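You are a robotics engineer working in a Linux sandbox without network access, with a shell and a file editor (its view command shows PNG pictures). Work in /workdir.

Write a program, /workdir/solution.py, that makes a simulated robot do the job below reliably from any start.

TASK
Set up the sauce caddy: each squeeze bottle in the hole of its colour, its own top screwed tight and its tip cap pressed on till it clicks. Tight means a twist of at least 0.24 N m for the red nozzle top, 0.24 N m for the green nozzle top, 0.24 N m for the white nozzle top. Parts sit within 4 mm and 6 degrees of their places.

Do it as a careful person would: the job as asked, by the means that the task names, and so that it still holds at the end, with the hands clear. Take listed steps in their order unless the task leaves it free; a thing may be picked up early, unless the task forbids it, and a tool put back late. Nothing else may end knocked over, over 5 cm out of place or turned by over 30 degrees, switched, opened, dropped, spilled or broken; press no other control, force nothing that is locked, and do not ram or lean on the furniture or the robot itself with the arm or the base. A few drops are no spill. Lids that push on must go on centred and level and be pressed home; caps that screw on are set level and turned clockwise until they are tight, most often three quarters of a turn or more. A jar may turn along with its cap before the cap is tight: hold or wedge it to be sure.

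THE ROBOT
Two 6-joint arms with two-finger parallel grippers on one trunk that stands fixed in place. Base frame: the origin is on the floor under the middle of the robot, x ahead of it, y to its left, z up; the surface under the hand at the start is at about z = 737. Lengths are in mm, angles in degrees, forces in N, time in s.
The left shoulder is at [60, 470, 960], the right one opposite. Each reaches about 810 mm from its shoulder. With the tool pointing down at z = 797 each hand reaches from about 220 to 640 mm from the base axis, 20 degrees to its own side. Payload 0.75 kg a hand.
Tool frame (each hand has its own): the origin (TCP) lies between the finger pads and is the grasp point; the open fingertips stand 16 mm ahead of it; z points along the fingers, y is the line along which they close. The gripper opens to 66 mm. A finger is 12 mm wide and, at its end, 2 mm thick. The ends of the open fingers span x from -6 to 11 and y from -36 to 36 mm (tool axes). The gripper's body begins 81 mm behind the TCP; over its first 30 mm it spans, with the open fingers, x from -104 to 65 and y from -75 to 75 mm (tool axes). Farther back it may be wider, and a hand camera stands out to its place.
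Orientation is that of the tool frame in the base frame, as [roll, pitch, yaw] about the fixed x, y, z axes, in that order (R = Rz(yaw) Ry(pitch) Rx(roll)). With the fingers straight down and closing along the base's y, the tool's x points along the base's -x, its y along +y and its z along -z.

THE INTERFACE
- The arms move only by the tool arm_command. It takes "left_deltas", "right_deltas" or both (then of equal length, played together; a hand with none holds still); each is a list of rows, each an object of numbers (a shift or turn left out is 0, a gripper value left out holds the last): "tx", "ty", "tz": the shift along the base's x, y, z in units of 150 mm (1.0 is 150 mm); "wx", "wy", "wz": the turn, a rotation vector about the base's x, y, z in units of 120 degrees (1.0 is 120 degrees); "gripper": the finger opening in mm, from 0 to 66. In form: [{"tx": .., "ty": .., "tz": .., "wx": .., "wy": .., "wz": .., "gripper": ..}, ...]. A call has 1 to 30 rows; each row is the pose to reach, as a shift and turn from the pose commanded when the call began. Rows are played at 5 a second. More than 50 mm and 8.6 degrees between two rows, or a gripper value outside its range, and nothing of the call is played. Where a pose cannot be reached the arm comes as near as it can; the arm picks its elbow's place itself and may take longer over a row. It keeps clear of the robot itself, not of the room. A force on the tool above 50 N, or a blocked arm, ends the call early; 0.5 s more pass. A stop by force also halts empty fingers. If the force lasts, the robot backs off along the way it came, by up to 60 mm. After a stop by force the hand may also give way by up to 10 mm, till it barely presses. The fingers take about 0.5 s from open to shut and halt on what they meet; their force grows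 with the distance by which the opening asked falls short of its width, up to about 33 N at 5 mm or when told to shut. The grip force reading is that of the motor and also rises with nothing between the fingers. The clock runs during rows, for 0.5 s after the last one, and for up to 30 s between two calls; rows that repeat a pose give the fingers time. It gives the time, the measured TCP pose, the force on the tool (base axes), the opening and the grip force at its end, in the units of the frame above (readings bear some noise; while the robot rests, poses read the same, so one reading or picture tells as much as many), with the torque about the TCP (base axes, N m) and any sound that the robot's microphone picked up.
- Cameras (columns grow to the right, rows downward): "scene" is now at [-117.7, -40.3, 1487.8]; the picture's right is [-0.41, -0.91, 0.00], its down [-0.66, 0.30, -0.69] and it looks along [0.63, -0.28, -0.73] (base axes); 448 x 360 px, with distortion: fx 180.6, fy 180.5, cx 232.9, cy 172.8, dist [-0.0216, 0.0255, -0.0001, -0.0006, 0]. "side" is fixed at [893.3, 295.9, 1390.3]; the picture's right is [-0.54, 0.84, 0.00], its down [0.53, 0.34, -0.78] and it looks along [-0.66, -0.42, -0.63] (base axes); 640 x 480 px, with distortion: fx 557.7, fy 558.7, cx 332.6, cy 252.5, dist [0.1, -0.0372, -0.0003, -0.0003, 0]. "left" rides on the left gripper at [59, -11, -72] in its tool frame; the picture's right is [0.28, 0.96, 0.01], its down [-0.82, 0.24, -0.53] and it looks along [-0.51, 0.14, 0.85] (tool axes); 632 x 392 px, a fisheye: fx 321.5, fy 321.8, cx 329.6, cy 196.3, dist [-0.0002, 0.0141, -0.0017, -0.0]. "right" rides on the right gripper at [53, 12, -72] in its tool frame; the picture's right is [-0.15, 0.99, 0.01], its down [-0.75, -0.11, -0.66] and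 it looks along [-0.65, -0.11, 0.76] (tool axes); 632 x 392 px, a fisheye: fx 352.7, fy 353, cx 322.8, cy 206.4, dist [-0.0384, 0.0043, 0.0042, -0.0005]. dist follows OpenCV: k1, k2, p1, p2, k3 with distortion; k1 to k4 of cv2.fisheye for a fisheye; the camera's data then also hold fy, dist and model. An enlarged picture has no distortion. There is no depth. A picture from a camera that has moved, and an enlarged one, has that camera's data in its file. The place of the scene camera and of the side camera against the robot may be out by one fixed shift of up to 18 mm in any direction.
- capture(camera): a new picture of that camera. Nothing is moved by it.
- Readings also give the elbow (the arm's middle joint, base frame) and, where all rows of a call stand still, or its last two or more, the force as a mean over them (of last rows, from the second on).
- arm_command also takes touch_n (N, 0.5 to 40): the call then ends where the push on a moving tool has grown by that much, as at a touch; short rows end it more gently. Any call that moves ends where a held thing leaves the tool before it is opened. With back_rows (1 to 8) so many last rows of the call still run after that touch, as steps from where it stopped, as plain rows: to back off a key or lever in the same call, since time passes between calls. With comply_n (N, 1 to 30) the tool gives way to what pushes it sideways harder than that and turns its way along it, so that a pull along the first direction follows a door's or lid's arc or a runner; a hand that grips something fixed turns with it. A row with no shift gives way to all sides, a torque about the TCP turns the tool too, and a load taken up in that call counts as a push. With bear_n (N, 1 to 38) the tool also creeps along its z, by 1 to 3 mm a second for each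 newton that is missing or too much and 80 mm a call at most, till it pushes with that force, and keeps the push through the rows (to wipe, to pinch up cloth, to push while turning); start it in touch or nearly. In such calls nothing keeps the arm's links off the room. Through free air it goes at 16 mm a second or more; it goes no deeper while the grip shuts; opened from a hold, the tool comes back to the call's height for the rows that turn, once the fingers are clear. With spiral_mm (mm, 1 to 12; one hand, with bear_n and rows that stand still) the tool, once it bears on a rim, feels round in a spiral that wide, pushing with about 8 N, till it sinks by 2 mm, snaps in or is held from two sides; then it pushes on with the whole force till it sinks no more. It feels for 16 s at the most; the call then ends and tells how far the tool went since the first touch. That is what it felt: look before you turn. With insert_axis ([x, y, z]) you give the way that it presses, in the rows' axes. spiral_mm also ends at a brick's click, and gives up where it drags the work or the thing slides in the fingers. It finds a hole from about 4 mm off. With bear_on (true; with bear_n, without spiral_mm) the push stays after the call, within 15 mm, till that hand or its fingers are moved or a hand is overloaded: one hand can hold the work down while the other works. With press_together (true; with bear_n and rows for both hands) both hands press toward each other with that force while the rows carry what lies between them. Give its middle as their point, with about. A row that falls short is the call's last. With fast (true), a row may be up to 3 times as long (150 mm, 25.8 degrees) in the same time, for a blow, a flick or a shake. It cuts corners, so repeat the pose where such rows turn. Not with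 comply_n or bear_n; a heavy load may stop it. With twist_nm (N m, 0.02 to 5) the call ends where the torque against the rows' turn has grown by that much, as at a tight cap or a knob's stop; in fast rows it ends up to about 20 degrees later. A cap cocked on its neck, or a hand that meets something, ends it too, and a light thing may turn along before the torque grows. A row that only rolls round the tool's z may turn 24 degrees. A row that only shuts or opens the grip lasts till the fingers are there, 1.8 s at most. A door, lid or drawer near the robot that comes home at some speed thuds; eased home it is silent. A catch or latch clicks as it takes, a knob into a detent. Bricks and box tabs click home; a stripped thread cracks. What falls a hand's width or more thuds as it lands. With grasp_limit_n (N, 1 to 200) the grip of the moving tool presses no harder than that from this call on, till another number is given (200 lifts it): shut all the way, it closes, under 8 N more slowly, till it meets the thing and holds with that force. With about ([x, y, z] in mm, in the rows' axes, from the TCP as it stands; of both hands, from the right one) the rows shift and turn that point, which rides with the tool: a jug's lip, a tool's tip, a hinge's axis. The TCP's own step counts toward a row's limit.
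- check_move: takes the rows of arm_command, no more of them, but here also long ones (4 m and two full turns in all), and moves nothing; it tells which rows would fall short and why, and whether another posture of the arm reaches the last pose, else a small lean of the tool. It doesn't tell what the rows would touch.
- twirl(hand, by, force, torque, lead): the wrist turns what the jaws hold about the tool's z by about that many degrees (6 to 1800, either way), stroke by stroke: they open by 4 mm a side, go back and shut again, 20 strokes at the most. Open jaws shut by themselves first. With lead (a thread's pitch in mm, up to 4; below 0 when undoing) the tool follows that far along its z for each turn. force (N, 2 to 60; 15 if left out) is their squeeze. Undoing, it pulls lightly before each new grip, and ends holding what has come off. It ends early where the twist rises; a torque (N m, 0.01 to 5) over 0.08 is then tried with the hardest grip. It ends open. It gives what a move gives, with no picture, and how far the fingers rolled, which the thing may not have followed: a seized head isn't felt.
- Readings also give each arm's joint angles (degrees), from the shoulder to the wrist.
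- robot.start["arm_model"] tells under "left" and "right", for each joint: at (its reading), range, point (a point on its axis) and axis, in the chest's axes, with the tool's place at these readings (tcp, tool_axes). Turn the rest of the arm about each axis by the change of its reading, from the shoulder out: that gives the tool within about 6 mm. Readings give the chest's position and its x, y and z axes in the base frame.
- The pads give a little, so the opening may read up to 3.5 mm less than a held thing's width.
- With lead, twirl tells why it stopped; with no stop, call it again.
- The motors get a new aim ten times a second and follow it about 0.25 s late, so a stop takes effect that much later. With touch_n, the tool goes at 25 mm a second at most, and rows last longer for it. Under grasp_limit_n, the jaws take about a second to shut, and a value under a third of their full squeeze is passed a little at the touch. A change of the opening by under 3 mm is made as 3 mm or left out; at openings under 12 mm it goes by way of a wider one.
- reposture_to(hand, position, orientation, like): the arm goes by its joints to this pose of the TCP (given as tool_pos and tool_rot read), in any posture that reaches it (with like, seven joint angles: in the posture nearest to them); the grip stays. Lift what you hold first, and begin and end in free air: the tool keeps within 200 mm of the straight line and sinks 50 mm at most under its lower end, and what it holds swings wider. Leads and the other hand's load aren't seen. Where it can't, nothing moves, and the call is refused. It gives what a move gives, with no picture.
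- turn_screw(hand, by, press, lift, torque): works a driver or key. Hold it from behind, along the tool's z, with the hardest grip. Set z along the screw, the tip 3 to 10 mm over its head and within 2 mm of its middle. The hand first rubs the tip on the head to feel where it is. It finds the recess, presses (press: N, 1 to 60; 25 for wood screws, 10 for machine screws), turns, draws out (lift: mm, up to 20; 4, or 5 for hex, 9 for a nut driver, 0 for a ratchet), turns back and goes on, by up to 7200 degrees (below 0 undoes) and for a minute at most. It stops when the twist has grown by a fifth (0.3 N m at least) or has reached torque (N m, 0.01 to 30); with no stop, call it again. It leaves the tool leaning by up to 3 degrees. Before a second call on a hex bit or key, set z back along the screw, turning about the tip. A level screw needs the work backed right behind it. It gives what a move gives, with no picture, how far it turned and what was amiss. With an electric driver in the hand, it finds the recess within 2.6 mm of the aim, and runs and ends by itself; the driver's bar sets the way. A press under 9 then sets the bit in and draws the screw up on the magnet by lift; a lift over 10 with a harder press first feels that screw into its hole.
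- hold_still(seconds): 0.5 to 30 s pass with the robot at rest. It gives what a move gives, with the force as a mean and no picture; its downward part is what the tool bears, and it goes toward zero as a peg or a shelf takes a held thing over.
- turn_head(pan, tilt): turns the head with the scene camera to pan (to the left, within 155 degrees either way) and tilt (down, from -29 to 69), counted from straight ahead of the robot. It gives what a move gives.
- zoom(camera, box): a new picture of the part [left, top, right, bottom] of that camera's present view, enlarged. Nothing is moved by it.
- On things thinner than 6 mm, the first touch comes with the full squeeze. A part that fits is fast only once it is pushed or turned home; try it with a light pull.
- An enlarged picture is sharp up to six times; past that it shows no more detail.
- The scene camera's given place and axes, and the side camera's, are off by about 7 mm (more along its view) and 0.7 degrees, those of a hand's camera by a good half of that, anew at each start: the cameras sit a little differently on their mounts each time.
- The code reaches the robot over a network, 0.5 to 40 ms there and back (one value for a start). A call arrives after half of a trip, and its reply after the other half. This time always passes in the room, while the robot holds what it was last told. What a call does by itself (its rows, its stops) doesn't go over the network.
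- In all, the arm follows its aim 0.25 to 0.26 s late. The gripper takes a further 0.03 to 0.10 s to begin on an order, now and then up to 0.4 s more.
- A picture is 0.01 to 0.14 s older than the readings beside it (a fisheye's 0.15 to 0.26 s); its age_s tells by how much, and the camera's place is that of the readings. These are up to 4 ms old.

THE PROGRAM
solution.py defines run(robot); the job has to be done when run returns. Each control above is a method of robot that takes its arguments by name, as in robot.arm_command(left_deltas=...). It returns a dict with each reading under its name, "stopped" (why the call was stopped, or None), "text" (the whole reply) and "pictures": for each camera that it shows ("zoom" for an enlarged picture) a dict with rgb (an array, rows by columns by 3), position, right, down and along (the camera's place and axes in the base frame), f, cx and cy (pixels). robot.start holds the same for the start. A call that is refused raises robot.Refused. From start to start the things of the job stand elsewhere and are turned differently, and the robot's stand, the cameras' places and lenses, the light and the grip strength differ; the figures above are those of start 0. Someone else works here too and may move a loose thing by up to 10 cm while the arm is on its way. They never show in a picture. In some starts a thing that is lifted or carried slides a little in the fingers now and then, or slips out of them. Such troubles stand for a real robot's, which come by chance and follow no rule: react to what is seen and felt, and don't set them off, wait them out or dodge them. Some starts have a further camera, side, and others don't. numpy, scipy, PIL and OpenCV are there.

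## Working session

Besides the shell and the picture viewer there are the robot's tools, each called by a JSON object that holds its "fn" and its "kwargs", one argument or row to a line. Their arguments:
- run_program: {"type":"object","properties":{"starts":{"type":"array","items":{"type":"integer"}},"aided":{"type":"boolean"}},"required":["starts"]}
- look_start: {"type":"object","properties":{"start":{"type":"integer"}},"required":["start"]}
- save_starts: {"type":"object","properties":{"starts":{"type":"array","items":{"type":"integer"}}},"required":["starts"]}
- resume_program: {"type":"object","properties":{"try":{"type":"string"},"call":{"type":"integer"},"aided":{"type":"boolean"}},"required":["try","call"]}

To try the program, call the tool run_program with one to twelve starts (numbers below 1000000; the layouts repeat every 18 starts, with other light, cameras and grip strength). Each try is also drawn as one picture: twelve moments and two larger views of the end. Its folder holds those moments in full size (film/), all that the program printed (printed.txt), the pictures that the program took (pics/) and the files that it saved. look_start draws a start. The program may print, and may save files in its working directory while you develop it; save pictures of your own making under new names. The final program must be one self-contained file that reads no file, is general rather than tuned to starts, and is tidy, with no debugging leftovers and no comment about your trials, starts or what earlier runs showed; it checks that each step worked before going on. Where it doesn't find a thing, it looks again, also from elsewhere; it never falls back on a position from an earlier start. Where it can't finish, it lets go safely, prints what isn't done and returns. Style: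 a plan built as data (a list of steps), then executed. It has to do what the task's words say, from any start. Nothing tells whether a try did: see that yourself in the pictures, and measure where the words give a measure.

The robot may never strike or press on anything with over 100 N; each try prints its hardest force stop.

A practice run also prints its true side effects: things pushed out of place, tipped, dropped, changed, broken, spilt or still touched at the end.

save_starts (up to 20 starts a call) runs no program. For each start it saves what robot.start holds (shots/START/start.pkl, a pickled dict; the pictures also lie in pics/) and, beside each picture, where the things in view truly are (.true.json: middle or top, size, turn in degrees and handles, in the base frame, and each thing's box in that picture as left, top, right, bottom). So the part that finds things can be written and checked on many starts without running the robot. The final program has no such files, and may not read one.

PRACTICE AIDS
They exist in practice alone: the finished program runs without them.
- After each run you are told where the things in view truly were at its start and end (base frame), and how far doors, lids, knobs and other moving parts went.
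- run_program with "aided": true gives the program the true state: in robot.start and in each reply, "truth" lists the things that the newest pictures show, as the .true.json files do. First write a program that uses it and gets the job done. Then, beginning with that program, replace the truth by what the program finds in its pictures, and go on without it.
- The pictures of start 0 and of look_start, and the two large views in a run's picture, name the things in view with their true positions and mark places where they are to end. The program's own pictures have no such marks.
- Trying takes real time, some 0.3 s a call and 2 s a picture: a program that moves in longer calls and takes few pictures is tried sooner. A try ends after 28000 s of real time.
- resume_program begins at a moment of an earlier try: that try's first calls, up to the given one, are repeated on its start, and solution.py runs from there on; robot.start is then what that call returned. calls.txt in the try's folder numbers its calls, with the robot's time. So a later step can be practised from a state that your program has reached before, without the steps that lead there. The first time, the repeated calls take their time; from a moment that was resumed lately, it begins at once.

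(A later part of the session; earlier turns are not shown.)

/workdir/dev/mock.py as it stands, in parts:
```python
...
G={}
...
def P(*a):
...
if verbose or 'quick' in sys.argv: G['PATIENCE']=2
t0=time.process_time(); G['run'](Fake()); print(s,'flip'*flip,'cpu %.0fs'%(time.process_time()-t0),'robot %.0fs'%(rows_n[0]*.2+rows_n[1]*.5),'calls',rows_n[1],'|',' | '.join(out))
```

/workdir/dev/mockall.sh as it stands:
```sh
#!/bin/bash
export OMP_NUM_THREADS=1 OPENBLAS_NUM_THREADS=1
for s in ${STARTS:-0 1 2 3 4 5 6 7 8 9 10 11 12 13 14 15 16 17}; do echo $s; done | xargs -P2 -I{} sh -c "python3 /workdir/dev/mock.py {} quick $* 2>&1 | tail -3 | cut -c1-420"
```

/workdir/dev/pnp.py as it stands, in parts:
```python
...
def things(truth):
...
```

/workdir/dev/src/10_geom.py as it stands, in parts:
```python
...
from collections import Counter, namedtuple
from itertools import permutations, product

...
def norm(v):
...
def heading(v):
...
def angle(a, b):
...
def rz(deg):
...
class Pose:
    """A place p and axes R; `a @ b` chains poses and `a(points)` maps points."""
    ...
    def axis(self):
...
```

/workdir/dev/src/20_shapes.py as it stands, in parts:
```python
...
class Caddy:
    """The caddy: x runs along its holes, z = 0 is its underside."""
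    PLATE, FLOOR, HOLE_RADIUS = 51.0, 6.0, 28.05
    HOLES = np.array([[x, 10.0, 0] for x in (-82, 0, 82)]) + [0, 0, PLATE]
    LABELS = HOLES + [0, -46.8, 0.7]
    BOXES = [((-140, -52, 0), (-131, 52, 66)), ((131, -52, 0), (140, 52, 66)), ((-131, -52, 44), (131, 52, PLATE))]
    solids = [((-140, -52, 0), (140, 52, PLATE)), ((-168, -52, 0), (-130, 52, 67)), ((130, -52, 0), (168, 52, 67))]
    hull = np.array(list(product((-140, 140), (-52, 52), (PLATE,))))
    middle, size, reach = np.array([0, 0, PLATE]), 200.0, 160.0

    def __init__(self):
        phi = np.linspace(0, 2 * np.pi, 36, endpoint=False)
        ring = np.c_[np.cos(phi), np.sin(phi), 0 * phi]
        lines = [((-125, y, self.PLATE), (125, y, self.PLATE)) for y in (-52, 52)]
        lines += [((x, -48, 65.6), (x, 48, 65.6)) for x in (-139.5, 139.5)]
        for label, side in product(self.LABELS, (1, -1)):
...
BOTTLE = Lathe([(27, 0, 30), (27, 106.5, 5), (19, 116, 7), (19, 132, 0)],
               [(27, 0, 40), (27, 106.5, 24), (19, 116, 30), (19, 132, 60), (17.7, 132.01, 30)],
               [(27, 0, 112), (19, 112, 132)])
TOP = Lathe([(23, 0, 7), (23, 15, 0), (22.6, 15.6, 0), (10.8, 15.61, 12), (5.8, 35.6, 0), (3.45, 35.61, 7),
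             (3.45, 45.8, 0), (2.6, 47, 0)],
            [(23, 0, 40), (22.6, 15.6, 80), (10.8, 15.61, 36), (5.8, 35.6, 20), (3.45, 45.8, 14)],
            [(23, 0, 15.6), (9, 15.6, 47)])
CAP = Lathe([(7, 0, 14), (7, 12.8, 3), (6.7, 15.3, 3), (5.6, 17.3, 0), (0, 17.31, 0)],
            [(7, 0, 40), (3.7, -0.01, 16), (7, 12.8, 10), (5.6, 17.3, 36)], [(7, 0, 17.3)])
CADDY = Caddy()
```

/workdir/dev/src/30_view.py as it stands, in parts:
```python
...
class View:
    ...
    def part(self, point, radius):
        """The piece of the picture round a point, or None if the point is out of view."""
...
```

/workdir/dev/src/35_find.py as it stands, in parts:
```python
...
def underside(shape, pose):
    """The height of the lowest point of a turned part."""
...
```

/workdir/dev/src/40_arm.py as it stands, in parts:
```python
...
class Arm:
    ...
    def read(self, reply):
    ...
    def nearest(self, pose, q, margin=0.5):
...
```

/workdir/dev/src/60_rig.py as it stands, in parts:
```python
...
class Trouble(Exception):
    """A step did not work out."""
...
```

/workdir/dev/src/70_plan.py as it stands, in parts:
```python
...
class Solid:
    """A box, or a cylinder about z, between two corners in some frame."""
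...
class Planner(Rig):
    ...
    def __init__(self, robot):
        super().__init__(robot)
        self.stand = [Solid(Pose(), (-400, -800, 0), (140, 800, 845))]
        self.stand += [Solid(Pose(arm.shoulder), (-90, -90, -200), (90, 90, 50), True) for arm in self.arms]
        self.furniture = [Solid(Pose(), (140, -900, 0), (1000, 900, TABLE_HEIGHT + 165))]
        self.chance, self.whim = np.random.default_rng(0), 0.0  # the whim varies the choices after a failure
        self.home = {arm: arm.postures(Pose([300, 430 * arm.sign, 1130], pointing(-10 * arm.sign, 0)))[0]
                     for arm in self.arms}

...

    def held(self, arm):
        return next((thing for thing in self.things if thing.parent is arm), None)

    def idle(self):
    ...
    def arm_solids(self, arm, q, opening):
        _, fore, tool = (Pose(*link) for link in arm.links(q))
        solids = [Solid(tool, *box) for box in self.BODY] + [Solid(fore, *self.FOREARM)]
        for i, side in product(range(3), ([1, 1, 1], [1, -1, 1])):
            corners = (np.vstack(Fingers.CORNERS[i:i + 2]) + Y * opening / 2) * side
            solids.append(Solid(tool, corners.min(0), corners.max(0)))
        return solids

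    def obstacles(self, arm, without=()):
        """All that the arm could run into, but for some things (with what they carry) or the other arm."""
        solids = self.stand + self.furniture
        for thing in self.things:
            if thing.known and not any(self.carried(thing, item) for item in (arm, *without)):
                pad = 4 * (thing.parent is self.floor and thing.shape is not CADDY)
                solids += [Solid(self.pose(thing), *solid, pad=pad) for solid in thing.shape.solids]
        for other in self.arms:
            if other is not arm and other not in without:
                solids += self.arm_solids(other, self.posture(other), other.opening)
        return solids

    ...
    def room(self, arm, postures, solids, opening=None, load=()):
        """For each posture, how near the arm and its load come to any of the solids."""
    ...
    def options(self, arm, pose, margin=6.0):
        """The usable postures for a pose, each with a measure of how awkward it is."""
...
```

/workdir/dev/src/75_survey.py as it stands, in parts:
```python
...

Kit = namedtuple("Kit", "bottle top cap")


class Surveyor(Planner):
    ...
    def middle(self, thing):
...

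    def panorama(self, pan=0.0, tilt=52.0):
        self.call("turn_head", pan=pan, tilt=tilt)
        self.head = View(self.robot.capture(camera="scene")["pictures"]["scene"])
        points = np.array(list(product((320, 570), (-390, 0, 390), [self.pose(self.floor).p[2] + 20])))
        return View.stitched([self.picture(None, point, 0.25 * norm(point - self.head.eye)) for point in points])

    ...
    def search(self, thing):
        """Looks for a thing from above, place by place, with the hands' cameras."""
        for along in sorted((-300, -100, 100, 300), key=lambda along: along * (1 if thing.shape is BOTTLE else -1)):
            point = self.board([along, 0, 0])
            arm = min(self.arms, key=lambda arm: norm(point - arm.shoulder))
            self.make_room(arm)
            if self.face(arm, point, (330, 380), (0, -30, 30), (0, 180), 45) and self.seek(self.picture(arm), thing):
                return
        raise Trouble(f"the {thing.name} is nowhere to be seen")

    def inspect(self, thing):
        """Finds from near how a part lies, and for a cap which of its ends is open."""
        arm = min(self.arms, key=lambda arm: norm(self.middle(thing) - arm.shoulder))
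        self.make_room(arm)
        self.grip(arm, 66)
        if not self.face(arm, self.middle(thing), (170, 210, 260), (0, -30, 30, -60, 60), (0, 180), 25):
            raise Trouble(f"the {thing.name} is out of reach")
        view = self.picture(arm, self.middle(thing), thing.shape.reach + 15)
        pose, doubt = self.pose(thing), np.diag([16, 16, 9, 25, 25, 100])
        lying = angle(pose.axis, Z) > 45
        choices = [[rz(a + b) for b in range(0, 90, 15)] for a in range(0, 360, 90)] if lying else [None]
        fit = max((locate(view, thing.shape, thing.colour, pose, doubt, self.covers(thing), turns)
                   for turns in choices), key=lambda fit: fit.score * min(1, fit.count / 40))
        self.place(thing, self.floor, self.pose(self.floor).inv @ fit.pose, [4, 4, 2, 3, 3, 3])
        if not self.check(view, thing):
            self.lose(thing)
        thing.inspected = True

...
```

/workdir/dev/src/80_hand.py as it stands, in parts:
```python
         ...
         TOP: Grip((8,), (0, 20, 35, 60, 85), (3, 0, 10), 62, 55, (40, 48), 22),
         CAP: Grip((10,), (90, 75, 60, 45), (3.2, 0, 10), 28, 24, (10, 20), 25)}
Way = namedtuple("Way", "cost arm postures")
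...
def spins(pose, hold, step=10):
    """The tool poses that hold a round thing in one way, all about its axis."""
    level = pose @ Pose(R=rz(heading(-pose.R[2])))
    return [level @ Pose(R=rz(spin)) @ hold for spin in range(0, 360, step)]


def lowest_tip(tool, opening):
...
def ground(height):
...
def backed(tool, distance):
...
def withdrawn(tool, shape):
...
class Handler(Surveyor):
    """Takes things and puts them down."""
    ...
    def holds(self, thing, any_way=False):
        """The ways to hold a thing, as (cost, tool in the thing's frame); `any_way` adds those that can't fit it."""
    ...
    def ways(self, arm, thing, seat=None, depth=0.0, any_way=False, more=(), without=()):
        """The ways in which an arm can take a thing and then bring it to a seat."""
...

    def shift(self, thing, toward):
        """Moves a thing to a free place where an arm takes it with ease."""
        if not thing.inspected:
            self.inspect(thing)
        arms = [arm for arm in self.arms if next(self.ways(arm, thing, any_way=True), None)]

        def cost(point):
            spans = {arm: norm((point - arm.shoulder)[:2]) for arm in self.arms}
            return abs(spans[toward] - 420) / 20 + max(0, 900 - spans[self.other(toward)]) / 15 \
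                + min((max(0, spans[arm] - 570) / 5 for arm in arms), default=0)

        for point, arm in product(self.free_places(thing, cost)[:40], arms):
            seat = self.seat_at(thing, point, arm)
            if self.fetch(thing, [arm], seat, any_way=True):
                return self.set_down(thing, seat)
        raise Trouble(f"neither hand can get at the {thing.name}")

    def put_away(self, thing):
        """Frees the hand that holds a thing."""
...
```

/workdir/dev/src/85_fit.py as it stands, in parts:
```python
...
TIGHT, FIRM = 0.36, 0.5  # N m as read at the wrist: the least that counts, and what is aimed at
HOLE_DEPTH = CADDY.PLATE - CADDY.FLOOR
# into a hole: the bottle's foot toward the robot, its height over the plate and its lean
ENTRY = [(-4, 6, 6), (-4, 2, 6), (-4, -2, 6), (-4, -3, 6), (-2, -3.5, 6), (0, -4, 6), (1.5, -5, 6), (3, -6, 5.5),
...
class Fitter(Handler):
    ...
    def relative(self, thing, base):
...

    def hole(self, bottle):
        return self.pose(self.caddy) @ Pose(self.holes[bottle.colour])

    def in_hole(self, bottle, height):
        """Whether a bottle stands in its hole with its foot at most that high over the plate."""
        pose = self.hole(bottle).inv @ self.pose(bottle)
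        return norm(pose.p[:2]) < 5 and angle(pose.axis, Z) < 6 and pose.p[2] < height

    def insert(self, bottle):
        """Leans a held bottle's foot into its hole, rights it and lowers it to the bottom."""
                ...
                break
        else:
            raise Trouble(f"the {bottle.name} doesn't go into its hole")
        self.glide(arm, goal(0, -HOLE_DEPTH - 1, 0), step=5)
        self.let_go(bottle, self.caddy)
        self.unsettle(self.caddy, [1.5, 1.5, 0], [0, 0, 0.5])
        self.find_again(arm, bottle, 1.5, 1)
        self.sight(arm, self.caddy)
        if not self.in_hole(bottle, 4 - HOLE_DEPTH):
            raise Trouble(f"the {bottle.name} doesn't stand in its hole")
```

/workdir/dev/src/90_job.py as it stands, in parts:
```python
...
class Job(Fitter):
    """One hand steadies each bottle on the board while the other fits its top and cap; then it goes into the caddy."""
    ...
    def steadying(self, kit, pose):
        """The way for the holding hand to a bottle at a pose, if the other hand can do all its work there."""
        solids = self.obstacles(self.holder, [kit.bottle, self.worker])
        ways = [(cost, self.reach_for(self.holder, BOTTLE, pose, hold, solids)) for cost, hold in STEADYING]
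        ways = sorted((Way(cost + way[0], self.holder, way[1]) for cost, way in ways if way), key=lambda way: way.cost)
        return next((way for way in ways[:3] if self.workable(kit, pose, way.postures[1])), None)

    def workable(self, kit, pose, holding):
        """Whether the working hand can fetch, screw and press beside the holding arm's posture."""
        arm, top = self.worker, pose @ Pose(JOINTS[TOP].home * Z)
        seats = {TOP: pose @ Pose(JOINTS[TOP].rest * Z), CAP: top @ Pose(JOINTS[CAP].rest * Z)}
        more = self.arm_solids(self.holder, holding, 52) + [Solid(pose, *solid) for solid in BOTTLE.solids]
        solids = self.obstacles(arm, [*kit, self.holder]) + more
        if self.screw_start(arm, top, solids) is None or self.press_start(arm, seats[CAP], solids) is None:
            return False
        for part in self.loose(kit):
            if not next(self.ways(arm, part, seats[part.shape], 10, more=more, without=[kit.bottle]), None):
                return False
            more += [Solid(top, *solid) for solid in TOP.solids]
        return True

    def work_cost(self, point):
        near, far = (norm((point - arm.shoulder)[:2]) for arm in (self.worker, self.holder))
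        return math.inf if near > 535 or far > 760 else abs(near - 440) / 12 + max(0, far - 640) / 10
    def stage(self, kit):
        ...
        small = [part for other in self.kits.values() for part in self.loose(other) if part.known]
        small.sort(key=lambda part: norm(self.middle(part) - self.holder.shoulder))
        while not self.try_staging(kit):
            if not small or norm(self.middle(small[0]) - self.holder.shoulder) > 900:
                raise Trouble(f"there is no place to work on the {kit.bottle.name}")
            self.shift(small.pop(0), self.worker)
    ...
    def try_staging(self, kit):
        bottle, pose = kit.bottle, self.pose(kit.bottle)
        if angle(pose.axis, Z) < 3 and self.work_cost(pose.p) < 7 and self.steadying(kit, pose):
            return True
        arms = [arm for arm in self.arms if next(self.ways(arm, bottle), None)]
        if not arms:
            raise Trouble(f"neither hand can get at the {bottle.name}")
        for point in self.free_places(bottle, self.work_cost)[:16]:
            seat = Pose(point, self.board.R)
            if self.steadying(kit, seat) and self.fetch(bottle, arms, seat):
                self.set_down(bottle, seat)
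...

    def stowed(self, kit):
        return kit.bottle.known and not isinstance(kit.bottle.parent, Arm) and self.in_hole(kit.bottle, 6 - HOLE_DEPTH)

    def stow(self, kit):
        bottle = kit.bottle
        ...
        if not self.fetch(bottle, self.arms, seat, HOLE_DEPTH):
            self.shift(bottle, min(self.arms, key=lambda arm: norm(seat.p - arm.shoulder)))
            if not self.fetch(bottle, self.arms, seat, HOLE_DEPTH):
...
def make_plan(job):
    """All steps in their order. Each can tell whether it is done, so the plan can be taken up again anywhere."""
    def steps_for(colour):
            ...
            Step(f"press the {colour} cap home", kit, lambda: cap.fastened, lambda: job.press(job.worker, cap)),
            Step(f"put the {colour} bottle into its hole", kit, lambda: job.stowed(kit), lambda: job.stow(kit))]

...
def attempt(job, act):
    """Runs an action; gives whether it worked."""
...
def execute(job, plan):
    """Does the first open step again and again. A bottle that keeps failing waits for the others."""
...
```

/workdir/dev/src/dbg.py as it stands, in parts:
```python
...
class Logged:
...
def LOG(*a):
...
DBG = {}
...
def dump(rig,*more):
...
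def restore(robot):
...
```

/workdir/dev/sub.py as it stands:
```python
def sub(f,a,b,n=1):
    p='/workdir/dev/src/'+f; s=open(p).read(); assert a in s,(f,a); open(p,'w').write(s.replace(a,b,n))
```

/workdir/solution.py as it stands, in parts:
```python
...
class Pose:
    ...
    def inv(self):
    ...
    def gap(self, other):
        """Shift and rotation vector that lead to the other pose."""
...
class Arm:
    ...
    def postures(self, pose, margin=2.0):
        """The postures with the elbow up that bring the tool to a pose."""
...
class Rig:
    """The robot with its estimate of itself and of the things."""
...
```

View /workdir/dev/m.png

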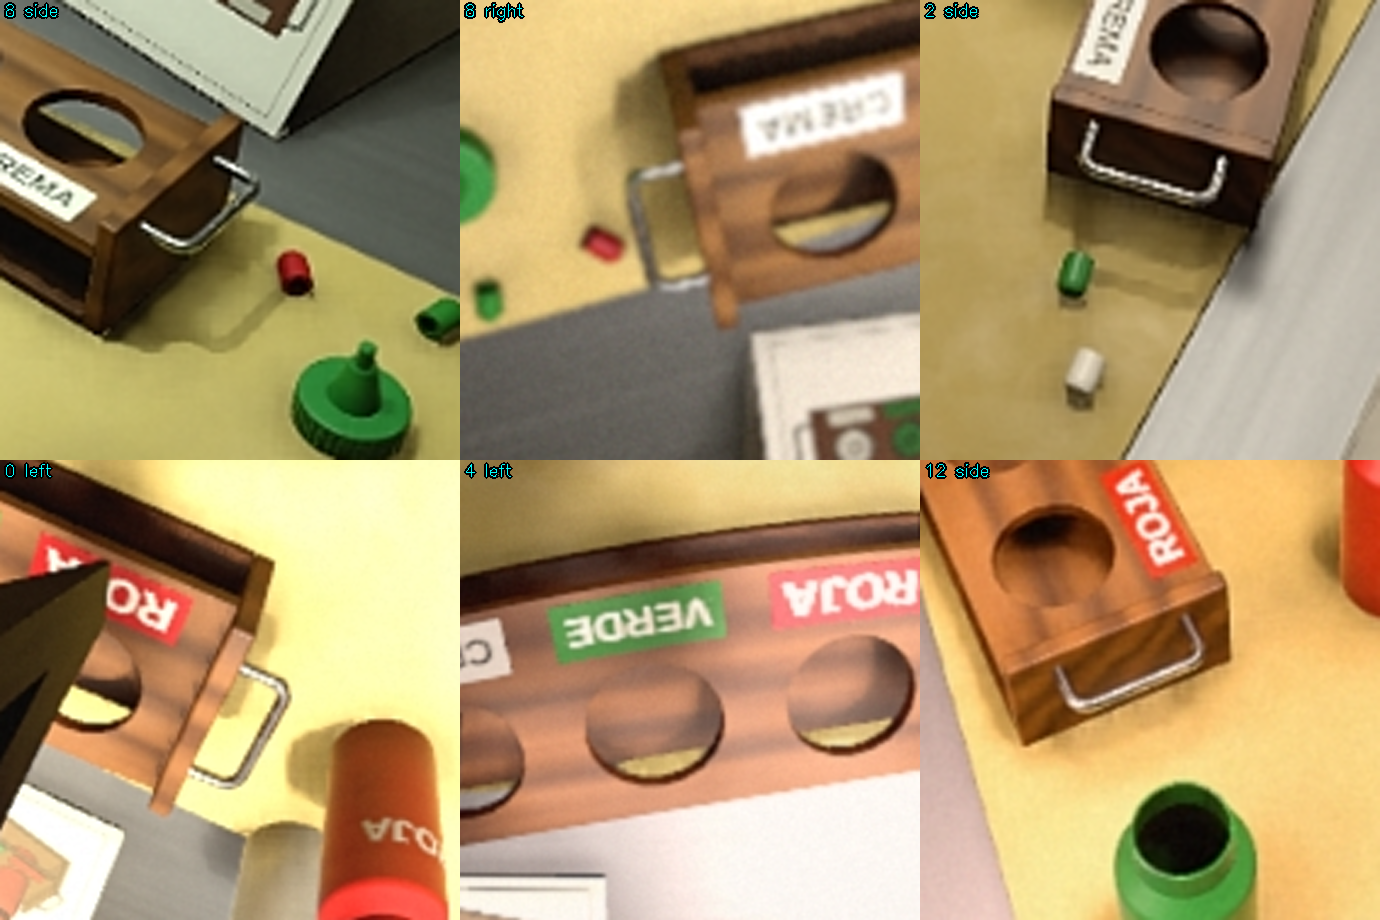

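```bash
cd /workdir; python3 - <<'E'
exec(open('/workdir/dev/sub.py').read())
sub('20_shapes.py','''    solids = [((-140, -52, 0), (140, 52, PLATE)), ((-168, -52, 0), (-130, 52, 67)), ((130, -52, 0), (168, 52, 67))]
''','''    solids = [((-140, -52, 0), (140, 52, PLATE)), ((-140, -52, 0), (-129, 52, 66)), ((129, -52, 0), (140, 52, 66)),
              ((-167, -35, 46), (-140, 35, 61)), ((140, -35, 46), (167, 35, 61))]
''')
sub('70_plan.py','''                pad = 4 * (thing.parent is self.floor and thing.shape is not CADDY)
''','''                pad = 3 * (thing.parent is self.floor and thing.shape is not CADDY) + self.caution
''')
sub('70_plan.py','''        self.chance, self.whim = np.random.default_rng(0), 0.0  # the whim varies the choices after a failure
''','''        self.chance, self.whim = np.random.default_rng(0), 0.0  # the whim varies the choices after a failure
        self.caution = 0.0  # more room round the things, for plans that are made in advance
''')
sub('70_plan.py','''        solids = [Solid(tool, *box) for box in self.BODY] + [Solid(fore, *self.FOREARM)]
''','''        solids = [Solid(tool, *box, pad=self.caution) for box in self.BODY] + [Solid(fore, *self.FOREARM)]
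''')
sub('70_plan.py','''    def held(self, arm):''','''    @contextmanager
    def cautious(self):
        self.caution = 3.5
        try:
            yield
        finally:
            self.caution = 0.0

    def held(self, arm):''')
sub('10_geom.py','from itertools','from contextlib import contextmanager\nfrom itertools')
sub('90_job.py','''        if angle(pose.axis, Z) < 3 and self.work_cost(pose.p) < 7 and self.steadying(kit, pose):
            return True
''','''        if angle(pose.axis, Z) < 3 and self.work_cost(pose.p) < 7 and self.suits(kit, pose):
            return True
''')
sub('90_job.py','if self.steadying(kit, seat) and self.fetch','if self.suits(kit, seat) and self.fetch')
sub('90_job.py','''    def work_cost(''','''    def suits(self, kit, pose):
        with self.cautious():
            return self.steadying(kit, pose)

    def work_cost(''')
sub('90_job.py','ways[:3]','ways[:3 if self.caution else 6]')
sub('80_hand.py','''    level = pose @ Pose(R=rz(heading(-pose.R[2])))
''','''    level = pose @ Pose(R=rz(heading(X @ pose.R - 20 * Z @ pose.R * (abs(pose.axis[2]) < 0.98))))
''')
sub('80_hand.py','''        arms = [arm for arm in self.arms if next(self.ways(arm, thing, any_way=True), None)]
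''','''        arms = self.get_at(thing)
''')
sub('80_hand.py','''        raise Trouble(f"neither hand can get at the {thing.name}")

''','''        raise Trouble(f"there is no place to move the {thing.name} to")

''')
sub('80_hand.py','''    def shift(self, thing, toward):''','''    def get_at(self, thing):
        """The arms that can take a thing; a bottle that stands in their way is moved first."""
        bottles = [kit.bottle for kit in self.kits.values() if kit.bottle.known and kit.bottle is not thing
                   and not self.stowed(kit.bottle) and norm(self.middle(kit.bottle) - self.middle(thing)) < 220]
        for bottle in [None] + sorted(bottles, key=lambda bottle: norm(self.middle(bottle) - self.middle(thing))):
            if bottle and any(next(self.ways(arm, bottle), None) for arm in self.arms):
                self.shift(bottle, self.nearest_arm(self.middle(bottle)))
            arms = [arm for arm in self.arms if next(self.ways(arm, thing, any_way=True), None)]
            if arms:
                return arms
        raise Trouble(f"neither hand can get at the {thing.name}")

    def shift(self, thing, toward):''')
sub('80_hand.py','''        if not thing.inspected:
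            self.inspect(thing)
''','''        if not thing.inspected and thing.shape is not BOTTLE:
            self.inspect(thing)
''')
sub('90_job.py','''        arms = [arm for arm in self.arms if next(self.ways(arm, bottle), None)]
        if not arms:
            raise Trouble(f"neither hand can get at the {bottle.name}")
''','''        arms = self.get_at(bottle)
''')
sub('90_job.py','''    def stowed(self, kit):
        return kit.bottle.known and not isinstance(kit.bottle.parent, Arm) and self.in_hole(kit.bottle, 6 - HOLE_DEPTH)

''','')
sub('90_job.py','job.stowed(kit)','job.stowed(bottle)')
sub('90_job.py','min(self.arms, key=lambda arm: norm(seat.p - arm.shoulder))','self.nearest_arm(seat.p)')
sub('85_fit.py','''    def hole(self, bottle):
        return self.pose(self.caddy) @ Pose(self.holes[bottle.colour])

    def in_hole(self, bottle, height):
        """Whether a bottle stands in its hole with its foot at most that high over the plate."""
        pose = self.hole(bottle).inv @ self.pose(bottle)
        return norm(pose.p[:2]) < 5 and angle(pose.axis, Z) < 6 and pose.p[2] < height

''','')
sub('85_fit.py','HOLE_DEPTH = CADDY.PLATE - CADDY.FLOOR\n','')
sub('85_fit.py','if not self.in_hole(bottle, 4 - HOLE_DEPTH):','if not self.stowed(bottle):')
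sub('75_survey.py','''Kit = namedtuple("Kit", "bottle top cap")
''','''Kit = namedtuple("Kit", "bottle top cap")
HOLE_DEPTH = CADDY.PLATE - CADDY.FLOOR
''')
sub('75_survey.py','''    def panorama(''','''    def nearest_arm(self, point):
        return min(self.arms, key=lambda arm: norm(point - arm.shoulder))

    def hole(self, bottle):
        return self.pose(self.caddy) @ Pose(self.holes[bottle.colour])

    def in_hole(self, bottle, height):
        """Whether a bottle stands in its hole with its foot at most that high over the plate."""
        pose = self.hole(bottle).inv @ self.pose(bottle)
        return norm(pose.p[:2]) < 5 and angle(pose.axis, Z) < 6 and pose.p[2] < height

    def stowed(self, bottle):
        return bottle.known and not isinstance(bottle.parent, Arm) and self.in_hole(bottle, 5 - HOLE_DEPTH)

    def panorama(''')
sub('75_survey.py','min(self.arms, key=lambda arm: norm(point - arm.shoulder))\n            self.make','self.nearest_arm(point)\n            self.make')
sub('75_survey.py','min(self.arms, key=lambda arm: norm(self.middle(thing) - arm.shoulder))','self.nearest_arm(self.middle(thing))')
E
export OMP_NUM_THREADS=1 OPENBLAS_NUM_THREADS=1; (timeout 400 python3 dev/mock.py 16 v 2>&1 | grep -v "^ *[0-9]* \(hold\|screw\|press\|set\|put\)" | cut -c1-150 > /tmp/a.txt) & timeout 400 python3 dev/mock.py 5 v 2>&1 | cut -c1-150| head -30; wait; cat /tmp/a.txt
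```

```text
    0 learn how the arms truly stand
    0 prepare the green top and cap
         shift green cap
    1 trouble: neither hand can get at the green cap
    1 stand the green bottle at a work place
         shift white top
         take white top right c46 q[ 52.  57.  56.  16.  52. 134.] tilt 20
         let_go white top at [ 462. -337.  748.] q[  8.  31. 111.  34.  36.  81.]
         shift red cap
         take red cap right c39 q[  55.   47.   75.    0.   58. -112.] tilt 1
         let_go red cap at [ 575. -319.  755.] q[  17.   48.   73.    1.   56. -113.]
         shift red top
         take red top right c28 q[41. 41. 86.  0. 53. 91.] tilt 0
         let_go red top at [ 423. -166.  748.] q[40. 40. 89.  0. 50. 70.]
         shift green top
         take green top right c28 q[25. 43. 82. -0. 55. 85.] tilt 0
         let_go green top at [ 517. -280.  748.] q[22. 43. 83. -0. 54. 86.]
   16 trouble: there is no place to work on the green bottle
   16 stand the red bottle at a work place
         take red bottle left c7 q[-37.  43.  77.  39.  77.  58.] tilt 40
         let_go red bottle at [403. -80. 748.] q[-68.  60.  43.  39.  63. 103.]
   20 hold the red bottle
         take red bottle left c13 q[-62.  55.  90. -15. -52.   8.] tilt 86
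   22 set the red top on
         take red top right c34 q[34. 50. 71. 14. 74. 38.] tilt 20
         let_go red top at [403. -80. 874.] q[41. 45. 54. 17. 90. 59.]
   24 screw the red top tight
   25 set the red cap on
         take red cap right c47 q[17. 49. 71.  1. 59. 67.] tilt 2
         let_go red cap at [403. -80. 904.] q[ 25.  54.  72.  83. 100.  53.]
    0 learn how the arms truly stand
    0 prepare the green top and cap
    0 stand the green bottle at a work place
         shift green top
         take green top right c42 q[56. 63. 45. 21. 71. 89.] tilt 20
         let_go green top at [ 416. -300.  745.] q[ 16.  36. 101.  21.  56.  43.]
         take green bottle left c8 q[-24.  21. 117. -39.  68. -41.] tilt 40
         let_go green bottle at [401. -81. 745.] q[ -48.   56.   50.  -41.   58. -104.]
         take green bottle left c3 q[-62.  55.  90. -15. -52.   9.] tilt 86
         take green top right c29 q[ 26.  30. 109.   0.  41.  -4.] tilt 0
         let_go green top at [401. -81. 871.] q[49. 37. 67.  0. 76. -3.]
         take green cap right c45 q[19. 54. 60.  1. 65. 31.] tilt 1
         let_go green cap at [401. -81. 901.] q[ 26.  55.  71.  82. 101.  54.]
         let_go green bottle at [401. -81. 746.] q[-62.  55.  90. -16. -51.   9.]
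         take green bottle left c2 q[-48.  58.  46. -40.  62.  77.] tilt 40
         let_go green bottle at [502.  65. 751.] q[-31.  50.  60. -42.  64.  91.]
   31 prepare the red top and cap
   32 stand the red bottle at a work place
         shift red cap
         take red cap right c38 q[ 56.  37.  96.   0.  46. -96.] tilt 1
         let_go red cap at [ 411. -293.  751.] q[ 26.  28. 114.   1.  34. -97.]
         take red bottle left c12 q[-45.  -1. 154.  71.  41.  43.] tilt 40
         let_go red bottle at [ 336. -107.  745.] q[-73.  51.  61.  42.  48. 107.]
         take red bottle left c13 q[-66.  54.  93.  -8. -53.   4.] tilt 86
         take red top right c28 q[28. 50. 68. -0. 62. -2.] tilt 0
         let_go red top at [ 337. -107.  871.] q[53. 25. 88.  0. 66. -4.]
         take red cap right c49 q[ 25.  28. 112.   0.  37.  83.] tilt 2
         let_go red cap at [ 337. -107.  901.] q[ 53.  25. 143.   0. -77.  -0.]
         let_go red bottle at [ 337. -107.  746.] q[-66.  54.  93.  -8. -52.   4.]
         take red bottle left c4 q[-54.  58.  46. -41.  64.  80.] tilt 40
         let_go red bottle at [476. 143. 751.] q[-25.  38.  83. -46.  59. 103.]
   59 prepare the white top and cap
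   59 stand the white bottle at a work place
         take white bottle right c7 q[ 75.  59.  44. -35.  52.  60.] tilt 40
         let_go white bottle at [ 336. -107.  745.] q[ 68.  28. 104. -51.  54. 115.]
         take white bottle left c0 q[-62.  54.  93.  10. -53.  -5.] tilt 86
         take white top right c34 q[ 33.  65.  38.   0.  77. 103.] tilt 0
         let_go white top at [ 336. -108.  871.] q[52. 25. 89.  0. 66. 98.]
         take white cap right c52 q[26. 61. 49.  0. 55. -6.] tilt 15
   67 trouble: the white cap sits badly in the fingers
         let_go white cap at [ 570. -197.  752.] q[29. 47. 75. -2. 41. -4.]
         let_go white bottle at [ 336. -108.  746.] q[-62.  54.  93.  10. -52.  -6.]
   69 stand the white bottle at a work place
         take white bottle left c1 q[-58.  55.  90.  28. -54. -15.] tilt 86
         take white cap right c56 q[28. 48. 74.  0. 43. -6.] tilt 15
   72 trouble: the white cap sits badly in the fingers
         let_go white cap at [ 572. -219.  752.] q[27. 46. 79. -3. 39. -4.]
         let_go white bottle at [ 336. -108.  746.] q[-58.  55.  90.  29. -54. -16.]
   73 not done: stand the white bottle at a work place; hold the white bottle; set the white cap on; press the white cap home; put the white bottle in
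16  cpu 73s robot 789s calls 385 | 
```

```bash
cd /workdir; python3 - <<'E'
exec(open('/workdir/dev/sub.py').read())
sub('80_hand.py','''    level = pose @ Pose(R=rz(heading(X @ pose.R - 20 * Z @ pose.R * (abs(pose.axis[2]) < 0.98))))
''','''    level = pose @ Pose(R=rz(heading((X if abs(pose.axis[2]) > 0.95 else -Z) @ pose.R)))
''')
s=open('dev/mock.py').read()
s=s.replace("t0=time.process_time(); G['run']","if os.environ.get('HOOK'): exec(open(os.environ['HOOK']).read())\nt0=time.process_time(); G['run']")
open('dev/mock.py','w').write(s)
E
cat > /tmp/h1.py <<'E'
def get_at(s,thing):
    arm=s.right; P=s.pose(thing); print(thing.name,P.p,heading(P.axis),heading(P.p-arm.shoulder)); solids=s.obstacles(arm,[thing,*s.idle()])
    for cost,hold in s.holds(thing,True):
        n=[0,0,[]]
        for tool in spins(P,hold):
            short=max(0,underside(CAP,P)+1.2-lowest_tip(tool,28))
            if short<max(0,-4*tool.axis[2])+1e-6:
                n[0]+=1
                for q,a in s.options(arm,backed(tool,35)):
                    n[1]+=1; q2=arm.nearest(tool,q,5); n[2].append(None if q2 is None else (int(angle(tool.axis,-Z)),int(q2[2]),[(i,round(r)) for i,so in enumerate(solids+[ground(underside(CAP,P))]) for r in [s.room(arm,q2,[so],28)[0]] if r<4]))
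        print(cost,int(angle(hold.axis,-Z)),n)
    sys.exit()
Handler.get_at=get_at
E
HOOK=/tmp/h1.py python3 dev/mock.py 5 v
```

```text
    0 learn how the arms truly stand
    0 prepare the green top and cap
         shift green cap
green cap [ 689. -231.  756.] -105.00000000000001 20.826589093272478
0 90 [10, 0, []]
0 90 [10, 0, []]
3 75 [8, 0, []]
3 75 [8, 0, []]
6 60 [6, 0, []]
6 60 [6, 0, []]
9 45 [6, 0, []]
9 45 [6, 0, []]
10 0 [2, 0, []]
10 0 [2, 0, []]
10 25 [4, 0, []]
10 25 [3, 0, []]
10 109 [8, 0, []]
10 109 [8, 0, []]
10 134 [6, 0, []]
10 134 [6, 0, []]
10 169 [1, 0, []]
10 169 [2, 0, []]
15 90 [33, 7, [None, (40, 54, [(33, -3), (34, 2)]), (50, 61, [(3, -1), (4, -11), (33, -6), (34, -13)]), (60, 65, [(3, -27), (4, -20), (33, -7), (34, -39)]), (60, 65, [(3, -27), (4, -20), (33, -7), (34, -39)]), None, None]]
15 90 [33, 3, [None, (40, 52, [(4, 4), (33, -1), (34, 2)]), (50, 60, [(4, 4), (33, -5), (34, 2)])]]
```

```bash
cd /workdir; sed -i 's/arm=s.right; P=s.pose(thing)/arm=s.right; thing=s.kits["white"].cap; P=s.pose(thing)/' /tmp/h1.py; HOOK=/tmp/h1.py python3 dev/mock.py 5 v | cut -c1-400
```

```text
    0 learn how the arms truly stand
    0 prepare the green top and cap
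         shift green cap
white cap [ 679. -199.  756.] -139.0 23.634853895217695
0 90 [10, 0, []]
0 90 [10, 0, []]
3 75 [8, 0, []]
3 75 [8, 0, []]
6 60 [6, 1, [(30, 53, [(33, 3), (34, 2)])]]
6 60 [6, 1, [(30, 51, [(4, 4), (33, 2), (34, 2)])]]
9 45 [6, 1, [(45, 70, [(4, 3), (33, 3), (34, 1)])]]
9 45 [6, 1, [(45, 68, [(4, 4), (33, 2), (34, 2)])]]
10 0 [2, 0, []]
10 0 [2, 0, []]
10 25 [4, 1, [(65, 79, [(3, -39), (4, -18), (28, 2), (33, 3), (34, -51)])]]
10 25 [3, 0, []]
10 109 [8, 0, []]
10 109 [8, 0, []]
10 134 [6, 0, []]
10 134 [6, 0, []]
10 169 [1, 0, []]
10 169 [2, 0, []]
15 90 [33, 0, []]
15 90 [33, 0, []]
```

```bash
cd /workdir; python3 - <<'E'
exec(open('/workdir/dev/sub.py').read())
s=open('dev/src/80_hand.py').read()
a=s.index('    def get_at'); b=s.index('    def shift')
s=s[:a]+'''    def takers(self, thing, without=()):
        return [arm for arm in self.arms if next(self.ways(arm, thing, any_way=True, without=without), None)]

    def get_at(self, thing):
        """The arms that can take a thing. What lies in their way is looked at from near, and moved if need be."""
        arms = self.takers(thing)
        others = [other for other in self.things[1:] if other.known and other.parent is self.floor and other is not thing]
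        for other in sorted(others, key=lambda other: norm(self.middle(other) - self.middle(thing)))[:3]:
            if not arms and self.takers(thing, [other]):
                self.inspect(other)
                if not self.takers(thing) and self.takers(other):
                    self.shift(other, self.nearest_arm(self.middle(other)))
                arms = self.takers(thing)
        if not arms:
            raise Trouble(f"neither hand can get at the {thing.name}")
        return arms

'''+s[b:]
open('dev/src/80_hand.py','w').write(s)
sub('80_hand.py','(3.2, 0, 10), 28, 24','(3.2, 0, 10), 26, 24')
sub('70_plan.py','pad = 3 * (thing.parent is self.floor and thing.shape is not CADDY) + self.caution','pad = self.caution + 3 * (thing.parent is self.floor and not thing.inspected and thing.shape is not CADDY)')
E
cat > /tmp/h2.py <<'E'
_c=Handler.carry
def carry(s,arm,thing,seat,depth):
    try: return _c(s,arm,thing,seat,depth)
    except Trouble:
        solids=s.obstacles(arm); print(seat.p,s.belief[thing].p,s.belief[thing].axis*100)
        for tool in spins(seat+2*Z,s.belief[thing].inv):
            for q,a in s.options(arm,tool+(depth+25)*Z):
                q1=arm.nearest(tool,q,5); q2=arm.nearest(withdrawn(tool,CAP),q,5)
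                print(q,q1,q2,None if q1 is None else [(i,round(r)) for i,so in enumerate(solids) for r in [s.room(arm,q1,[so],24)[0]] if r<4])
        sys.exit()
Handler.carry=carry
E
export OMP_NUM_THREADS=1 OPENBLAS_NUM_THREADS=1; (HOOK=/tmp/h2.py python3 dev/mock.py 16 v | tail -22 | cut -c1-200 >/tmp/a.txt) & python3 dev/mock.py 5 v | grep -v "^ *[0-9]* \(hold\|screw\|press\|set\|put\)" | cut -c1-150; wait; cat /tmp/a.txt
```

```text
    0 learn how the arms truly stand
    0 prepare the green top and cap
         shift green cap
         take green cap right c59 q[ 28.  62.  54. -42.  41.  70.] tilt 40
         let_go green cap at [ 465. -329.  755.] q[ 17.  33. 102.   2.  45.  33.]
    1 stand the green bottle at a work place
         shift white top
         take white top right c40 q[ 50.  63.  44.  19.  64. 113.] tilt 20
         let_go white top at [ 591. -308.  748.] q[ 9. 52. 67. 23. 60. 88.]
         shift red cap
         take red cap right c33 q[55. 48. 73.  0. 60. 68.] tilt 0
         let_go red cap at [ 511. -334.  755.] q[18. 39. 91.  0. 50. 68.]
         take green bottle left c9 q[-66.  20. 121.  50.  56.  48.] tilt 40
         let_go green bottle at [404. -80. 748.] q[-67.  57.  50.  39.  57. 105.]
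         take green bottle left c13 q[-62.  55.  90. -15. -52.   8.] tilt 86
         take green top right c28 q[25. 43. 81. -0. 55.  5.] tilt 0
         let_go green top at [404. -80. 874.] q[49. 37. 66.  0. 76.  3.]
         take green cap right c48 q[ 18.  32. 103.  -0.  44. 125.] tilt 0
         let_go green cap at [404. -80. 904.] q[ 48.  29. 129.  -2. -68.   1.]
         let_go green bottle at [404. -80. 749.] q[-62.  54.  90. -15. -51.   9.]
         take green bottle left c2 q[-48.  58.  45. -40.  62.  76.] tilt 40
         let_go green bottle at [545.  67. 754.] q[-29.  56.  48. -40.  65.  82.]
   16 prepare the red top and cap
   16 stand the red bottle at a work place
         take red bottle left c8 q[-30.  21. 115.  68.  20. -91.] tilt 40
         let_go red bottle at [403. -80. 748.] q[-63.  46.  68.  34.  33. -52.]
         take red bottle left c13 q[-62.  55.  90. -15. -52.   8.] tilt 86
         take red top right c34 q[34. 49. 73. 17. 71. 47.] tilt 20
         let_go red top at [403. -80. 874.] q[41. 45. 56. 18. 89. 61.]
         take red cap right c45 q[18. 39. 90.  0. 51. 68.] tilt 0
         let_go red cap at [403. -80. 904.] q[25. 50. 81. 87. 94. 49.]
         let_go red bottle at [403. -80. 749.] q[-62.  54.  90. -15. -51.   9.]
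         take red bottle left c4 q[-48.  58.  45. -40.  62.  77.] tilt 40
         let_go red bottle at [502. 137. 754.] q[-24.  41.  76. -45.  61.  99.]
   30 stand the white bottle at a work place
   43 trouble: there is no place to work on the white bottle
   43 stand the white bottle at a work place
   59 trouble: there is no place to work on the white bottle
   59 not done: stand the white bottle at a work place; hold the white bottle; set the white top on; screw the white top tight; set the white cap on; 
5  cpu 59s robot 605s calls 289 | 
[ 63.   6. 140.  32. -44. 162.] [ 63.  14. 140.  28. -51. 168.] [ 65.   6. 146.  33. -49. 165.] [(29, 3)]
[  40.    7.  138.  -43.  -46. -156.] [  40.   14.  139.  -38.  -52. -163.] [  36.    7.  144.  -44.  -52. -160.] [(29, 3)]
[  34.   10.  134.  -62.  -52. -147.] [  34.   17.  134.  -57.  -56. -155.] [  29.   10.  138.  -63.  -57. -151.] [(29, 3)]
[ 30.  14. 127. 104.  60.  39.] [ 30.  20. 128. 107.  61.  32.] [ 25.  15. 131. 102.  63.  35.] [(29, 3)]
[  30.   14.  127.  -76.  -60. -141.] [  30.   20.  128.  -73.  -61. -148.] [  25.   15.  131.  -78.  -63. -145.] [(29, 3)]
[ 27.  18. 120.  92.  67.  44.] [ 27.  24. 121.  95.  67.  37.] [ 23.  19. 122.  90.  70.  40.] [(29, 3)]
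[  27.   18.  120.  -88.  -67. -136.] [  27.   24.  121.  -85.  -67. -143.] [  23.   19.  122.  -90.  -70. -140.] [(29, 3)]
[ 26.  23. 112.  83.  75.  47.] [ 26.  28. 112.  84.  74.  42.] [ 22.  25. 112.  80.  78.  44.] [(29, 3)]
[  26.   23.  112.  -97.  -75. -133.] [  26.   28.  112.  -96.  -74. -138.] [  22.   25.  112. -100.  -78. -136.] [(29, 3)]
[ 26.  28. 103.  76.  83.  50.] [ 26.  32. 103.  76.  82.  45.] [ 22.  30. 102.  73.  85.  47.] [(29, 3)]
[  26.   28.  103. -104.  -83. -130.] [  26.   32.  103. -104.  -82. -135.] [  22.   30.  102. -107.  -85. -133.] [(29, 3)]
[27. 33. 93. 70. 91. 52.] [27. 37. 93. 70. 90. 48.] [23. 36. 91. 68. 94. 50.] [(29, 3)]
[ 28.  38.  83.  65. 100.  54.] [28. 42. 83. 64. 98. 50.] [ 25.  42.  79.  63. 102.  53.] [(29, 3)]
[ 30.  44.  71.  62. 109.  55.] [ 30.  48.  72.  60. 107.  52.] [ 27.  49.  66.  60. 111.  55.] [(29, 3)]
[ 32.  51.  59.  59. 118.  57.] [ 32.  54.  60.  57. 116.  53.] None [(29, 3)]
[ 74.  48.  65. -60. 113. -56.] [ 74.  51.  66. -59. 111. -52.] [ 77.  53.  58. -59. 116. -57.] [(29, 3), (32, -9), (33, -14), (35, -18), (36, -10)]
[ 76.  42.  77. -63. 104. -55.] [ 76.  45.  77. -62. 102. -51.] [ 79.  45.  72. -62. 107. -54.] [(29, 3), (32, -10), (33, -20), (35, -3)]
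[ 78.  36.  88. -67.  96. -53.] [ 78.  40.  88. -67.  94. -49.] [ 81.  39.  85. -65.  98. -51.] [(29, 3), (32, -7), (33, -11)]
[ 79.  31.  98. -72.  87. -51.] [ 79.  35.  98. -73.  86. -46.] [ 83.  33.  96. -70.  90. -49.] [(29, 3), (33, -2)]
[ 79.  31.  98. 108. -87. 129.] [ 79.  35.  98. 107. -86. 134.] [ 83.  33.  96. 110. -90. 131.] [(29, 3), (33, -2)]
[ 79.  25. 107. -79.  79. -49.] [ 79.  30. 107. -80.  78. -44.] [ 84.  27. 107. -76.  82. -46.] [(29, 3)]
[ 79.  25. 107. 101. -79. 131.] [ 79.  30. 107. 100. -78. 136.] [ 84.  27. 107. 104. -82. 134.] [(29, 3)]
```

```bash
cd /workdir; python3 - <<'E'
exec(open('/workdir/dev/sub.py').read())
sub('20_shapes.py','[(23, 0, 15.6), (9, 15.6, 47)])','[(23, 0, 15.6), (9, 15.6, 33), (4, 33, 47)])')
sub('90_job.py','''            if not next(self.ways(arm, part, seats[part.shape], 10, more=more, without=[kit.bottle]), None):
                return False
            more += [Solid(top, *solid) for solid in TOP.solids]
''','''            more += [Solid(top, *solid) for solid in TOP.solids if part is kit.cap]
            if not next(self.ways(arm, part, seats[part.shape], 10, more=more, without=[kit.bottle]), None):
                return False
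''')
E
export OMP_NUM_THREADS=1 OPENBLAS_NUM_THREADS=1; (STARTS=16 dev/mockall.sh >/tmp/a.txt) & python3 dev/mock.py 5 v why | tail -12 | cut -c1-150; wait; cat /tmp/a.txt;  grep -n "return False" dev/src/90_job.py
```

```text
   41 screw the white top tight
   41 set the white cap on
         take white cap right c50 q[ 20.  60.  52.  16.  40. -30.] tilt 30
         let_go white cap at [403. -80. 904.] q[29. 50. 56. 54. 99. 65.]
   42 press the white cap home
   42 put the white bottle into its hole
         let_go white bottle at [403. -80. 749.] q[-57.  54.  91.   4. -51.  -2.]
         take white bottle right c13 q[30. 43. 83. 61. 70. 59.] tilt 55
         let_go white bottle at [589.  -2. 754.] q[ 33.  59.  50.  56.  39. 105.]
   45 clear the hands and look the work over
   45 all three bottles stand in the caddy, closed and capped
5  cpu 45s robot 816s calls 398 | 
16  cpu 82s robot 800s calls 392 | shift green top | shift red cap | all three bottles stand in the caddy, closed and capped
73:            return False
77:                return False
108:        return False
189:        return False
```

```bash
cd /workdir; python3 - <<'E'
exec(open('/workdir/dev/sub.py').read())
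sub('90_job.py','''        small.sort(key=lambda part: norm(self.middle(part) - self.holder.shoulder))
        while not self.try_staging(kit):
            if not small or norm(self.middle(small[0]) - self.holder.shoulder) > 900:
''','''        span = {part: norm(self.middle(part) - self.holder.shoulder) for part in small}
        small = sorted((part for part in small if span[part] < 830 or part in kit), key=span.get)
        while not self.try_staging(kit):
            if not small:
''')
E
cat > dev/src/dbgrun.py <<'E'

NAMES={BOTTLE:'%s squeeze bottle',TOP:'%s nozzle top',CAP:'%s tip cap'}
def now(job): return '#%d t%.0f'%(job.robot.n,job.robot.state.get('time_s',0))
def err(job,thing):
    t=job.robot.last_truth.get('wooden sauce caddy' if thing.shape is CADDY else NAMES[thing.shape]%thing.colour)
    if t and 'centre' in t: return 'err %s tilt %s/%.1f'%((job.pose(thing)([0,0,33] if thing.shape is CADDY else thing.shape.middle)-t['centre']).round(1),t.get('tilt'),angle(job.pose(thing).axis,Z))
    return ''
def traced(cls,name,before=None,after=None):
    f=getattr(cls,name)
    def g(s,*a,**k):
        if before: LOG('  '+now(s),name,before(s,*a,**k))
        r=f(s,*a,**k)
        if after: LOG('  '+now(s),name,'->',after(s,r,*a,**k))
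        return r
    setattr(cls,name,g)
def rel(P): return '%s lean %.1f'%(P.p.round(1),angle(P.axis,Z))
traced(Handler,'take',lambda s,t,w:'%s %s c%.0f q%s tilt %.0f'%(t.name,w.arm.side,w.cost,w.postures[1].round(),angle(w.arm.tool(w.postures[1]).axis,-Z)),lambda s,r,t,w:'width %.1f'%w.arm.opening)
traced(Handler,'shift',lambda s,t,w:t.name)
traced(Handler,'let_go',lambda s,t,p:'%s at %s q%s'%(t.name,rel(s.pose(p).inv@s.pose(t)),t.parent.q.round()))
traced(Handler,'check_hold',None,lambda s,r,a,t:'%s slid %.1f mid %s ax %s w%.1f'%(t.name,r,s.belief[t](t.shape.middle).round(1),s.belief[t].axis.round(2),a.opening))
traced(Fitter,'sits_on',None,lambda s,r,t,b,h:'%s %s %s (<%.1f)'%(r,t.name,rel(s.relative(t,b)),h))
traced(Fitter,'stroke',None,lambda s,r,a,t:'twist %.2f q5 %.0f h %.1f'%(r,a.q[5],s.belief[t].p[2]))
traced(Fitter,'push',None,lambda s,r,a,*x:'F %d clicks %d'%(r,s.clicks))
traced(Surveyor,'seek',None,lambda s,r,v,t:'%s %s %s %s'%(t.name,r,r and s.middle(t).round(),r and err(s,t)))
traced(Surveyor,'inspect',None,lambda s,r,t:'%s %s ax %s'%(t.name,s.middle(t).round(),s.pose(t).axis.round(2)))
traced(Surveyor,'calibrate',None,lambda s,r,a:'%s %s'%(a.side,s.belief[a,'error']))
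traced(Planner,'travel',None,lambda s,r,a,g:'%s %s'%(a.side,g.round()))
_sight=Rig.sight
def sight(s,arm,thing,**k):
    r=_sight(s,arm,thing,**k); e=err(s,thing)
    if e: LOG('       ',e)
    return r
Rig.sight=sight
_trace=Rig.trace
def trace(s,arm,poses):
    r=_trace(s,arm,poses); t=s.held(arm)
    LOG('  '+now(s),'trace short by',s.pose(arm).gap(poses[-1]).round(1),'F',r[arm.side+'_force'],'hole '+rel(s.hole(t).inv@s.pose(t)) if t and t.shape is BOTTLE else ''); return r
Rig.trace=trace
_roll=Rig.roll
def roll(s,arm,degrees,*a,**k):
    q=arm.q[5]; r=_roll(s,arm,degrees,*a,**k); o=s.other(arm).side
    if degrees>0: LOG('     roll %.0f got %.1f Tz %.2f other %.2f Fz %.0f'%(degrees,arm.q[5]-q,r[arm.side+'_torque'][2],r[o+'_torque'][2],r[arm.side+'_force'][2]))
    return r
Rig.roll=roll
_print=print; JOB=[]
def print(*a):
    m=' '.join(map(str,a)); LOG('==',now(JOB[0]),m)
    if m.startswith(('trouble','not done','all three')):
        _print(now(JOB[0]),m[:150])
        if m.startswith('trouble'):
            DBG['troubles']=DBG.get('troubles',0)+1
            if DBG['troubles']>=MAX_TROUBLES: raise SystemExit
    else: dump(JOB[0])
_init=Job.__init__
def init(s,robot): _init(s,robot); JOB.append(s)
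Job.__init__=init
_run=run; MAX_TROUBLES=4
def run(robot):
    try:
        if 'CK' in globals():
            job,=restore(robot); JOB.append(job); plan=make_plan(job); execute(job,plan); attempt(job,job.clear_hands); print('not done:',[s.title for s in plan if not s.done()])
        else: _run(Logged(robot))
    except SystemExit: _print('gave up')
    except Exception:
        import traceback; LOG(traceback.format_exc()); _print(traceback.format_exc()[-400:])
E
cat > dev/build.sh <<'E'
#!/bin/bash
# build.sh final | dbg [extra files...]
cd /workdir
case "$1" in
  final) cat dev/src/[1-9][0-9]_*.py > solution.py ;;
  dbg) shift; cat dev/src/[1-9][0-9]_*.py dev/src/dbg.py dev/src/dbgrun.py "$@" > solution.py ;;
esac
python3 -m py_compile solution.py && wc -l solution.py
E
dev/build.sh dbg; (dev/mockall.sh flip > /tmp/mock_flip.txt 2>&1 &)
```

```text
2184 solution.py
```

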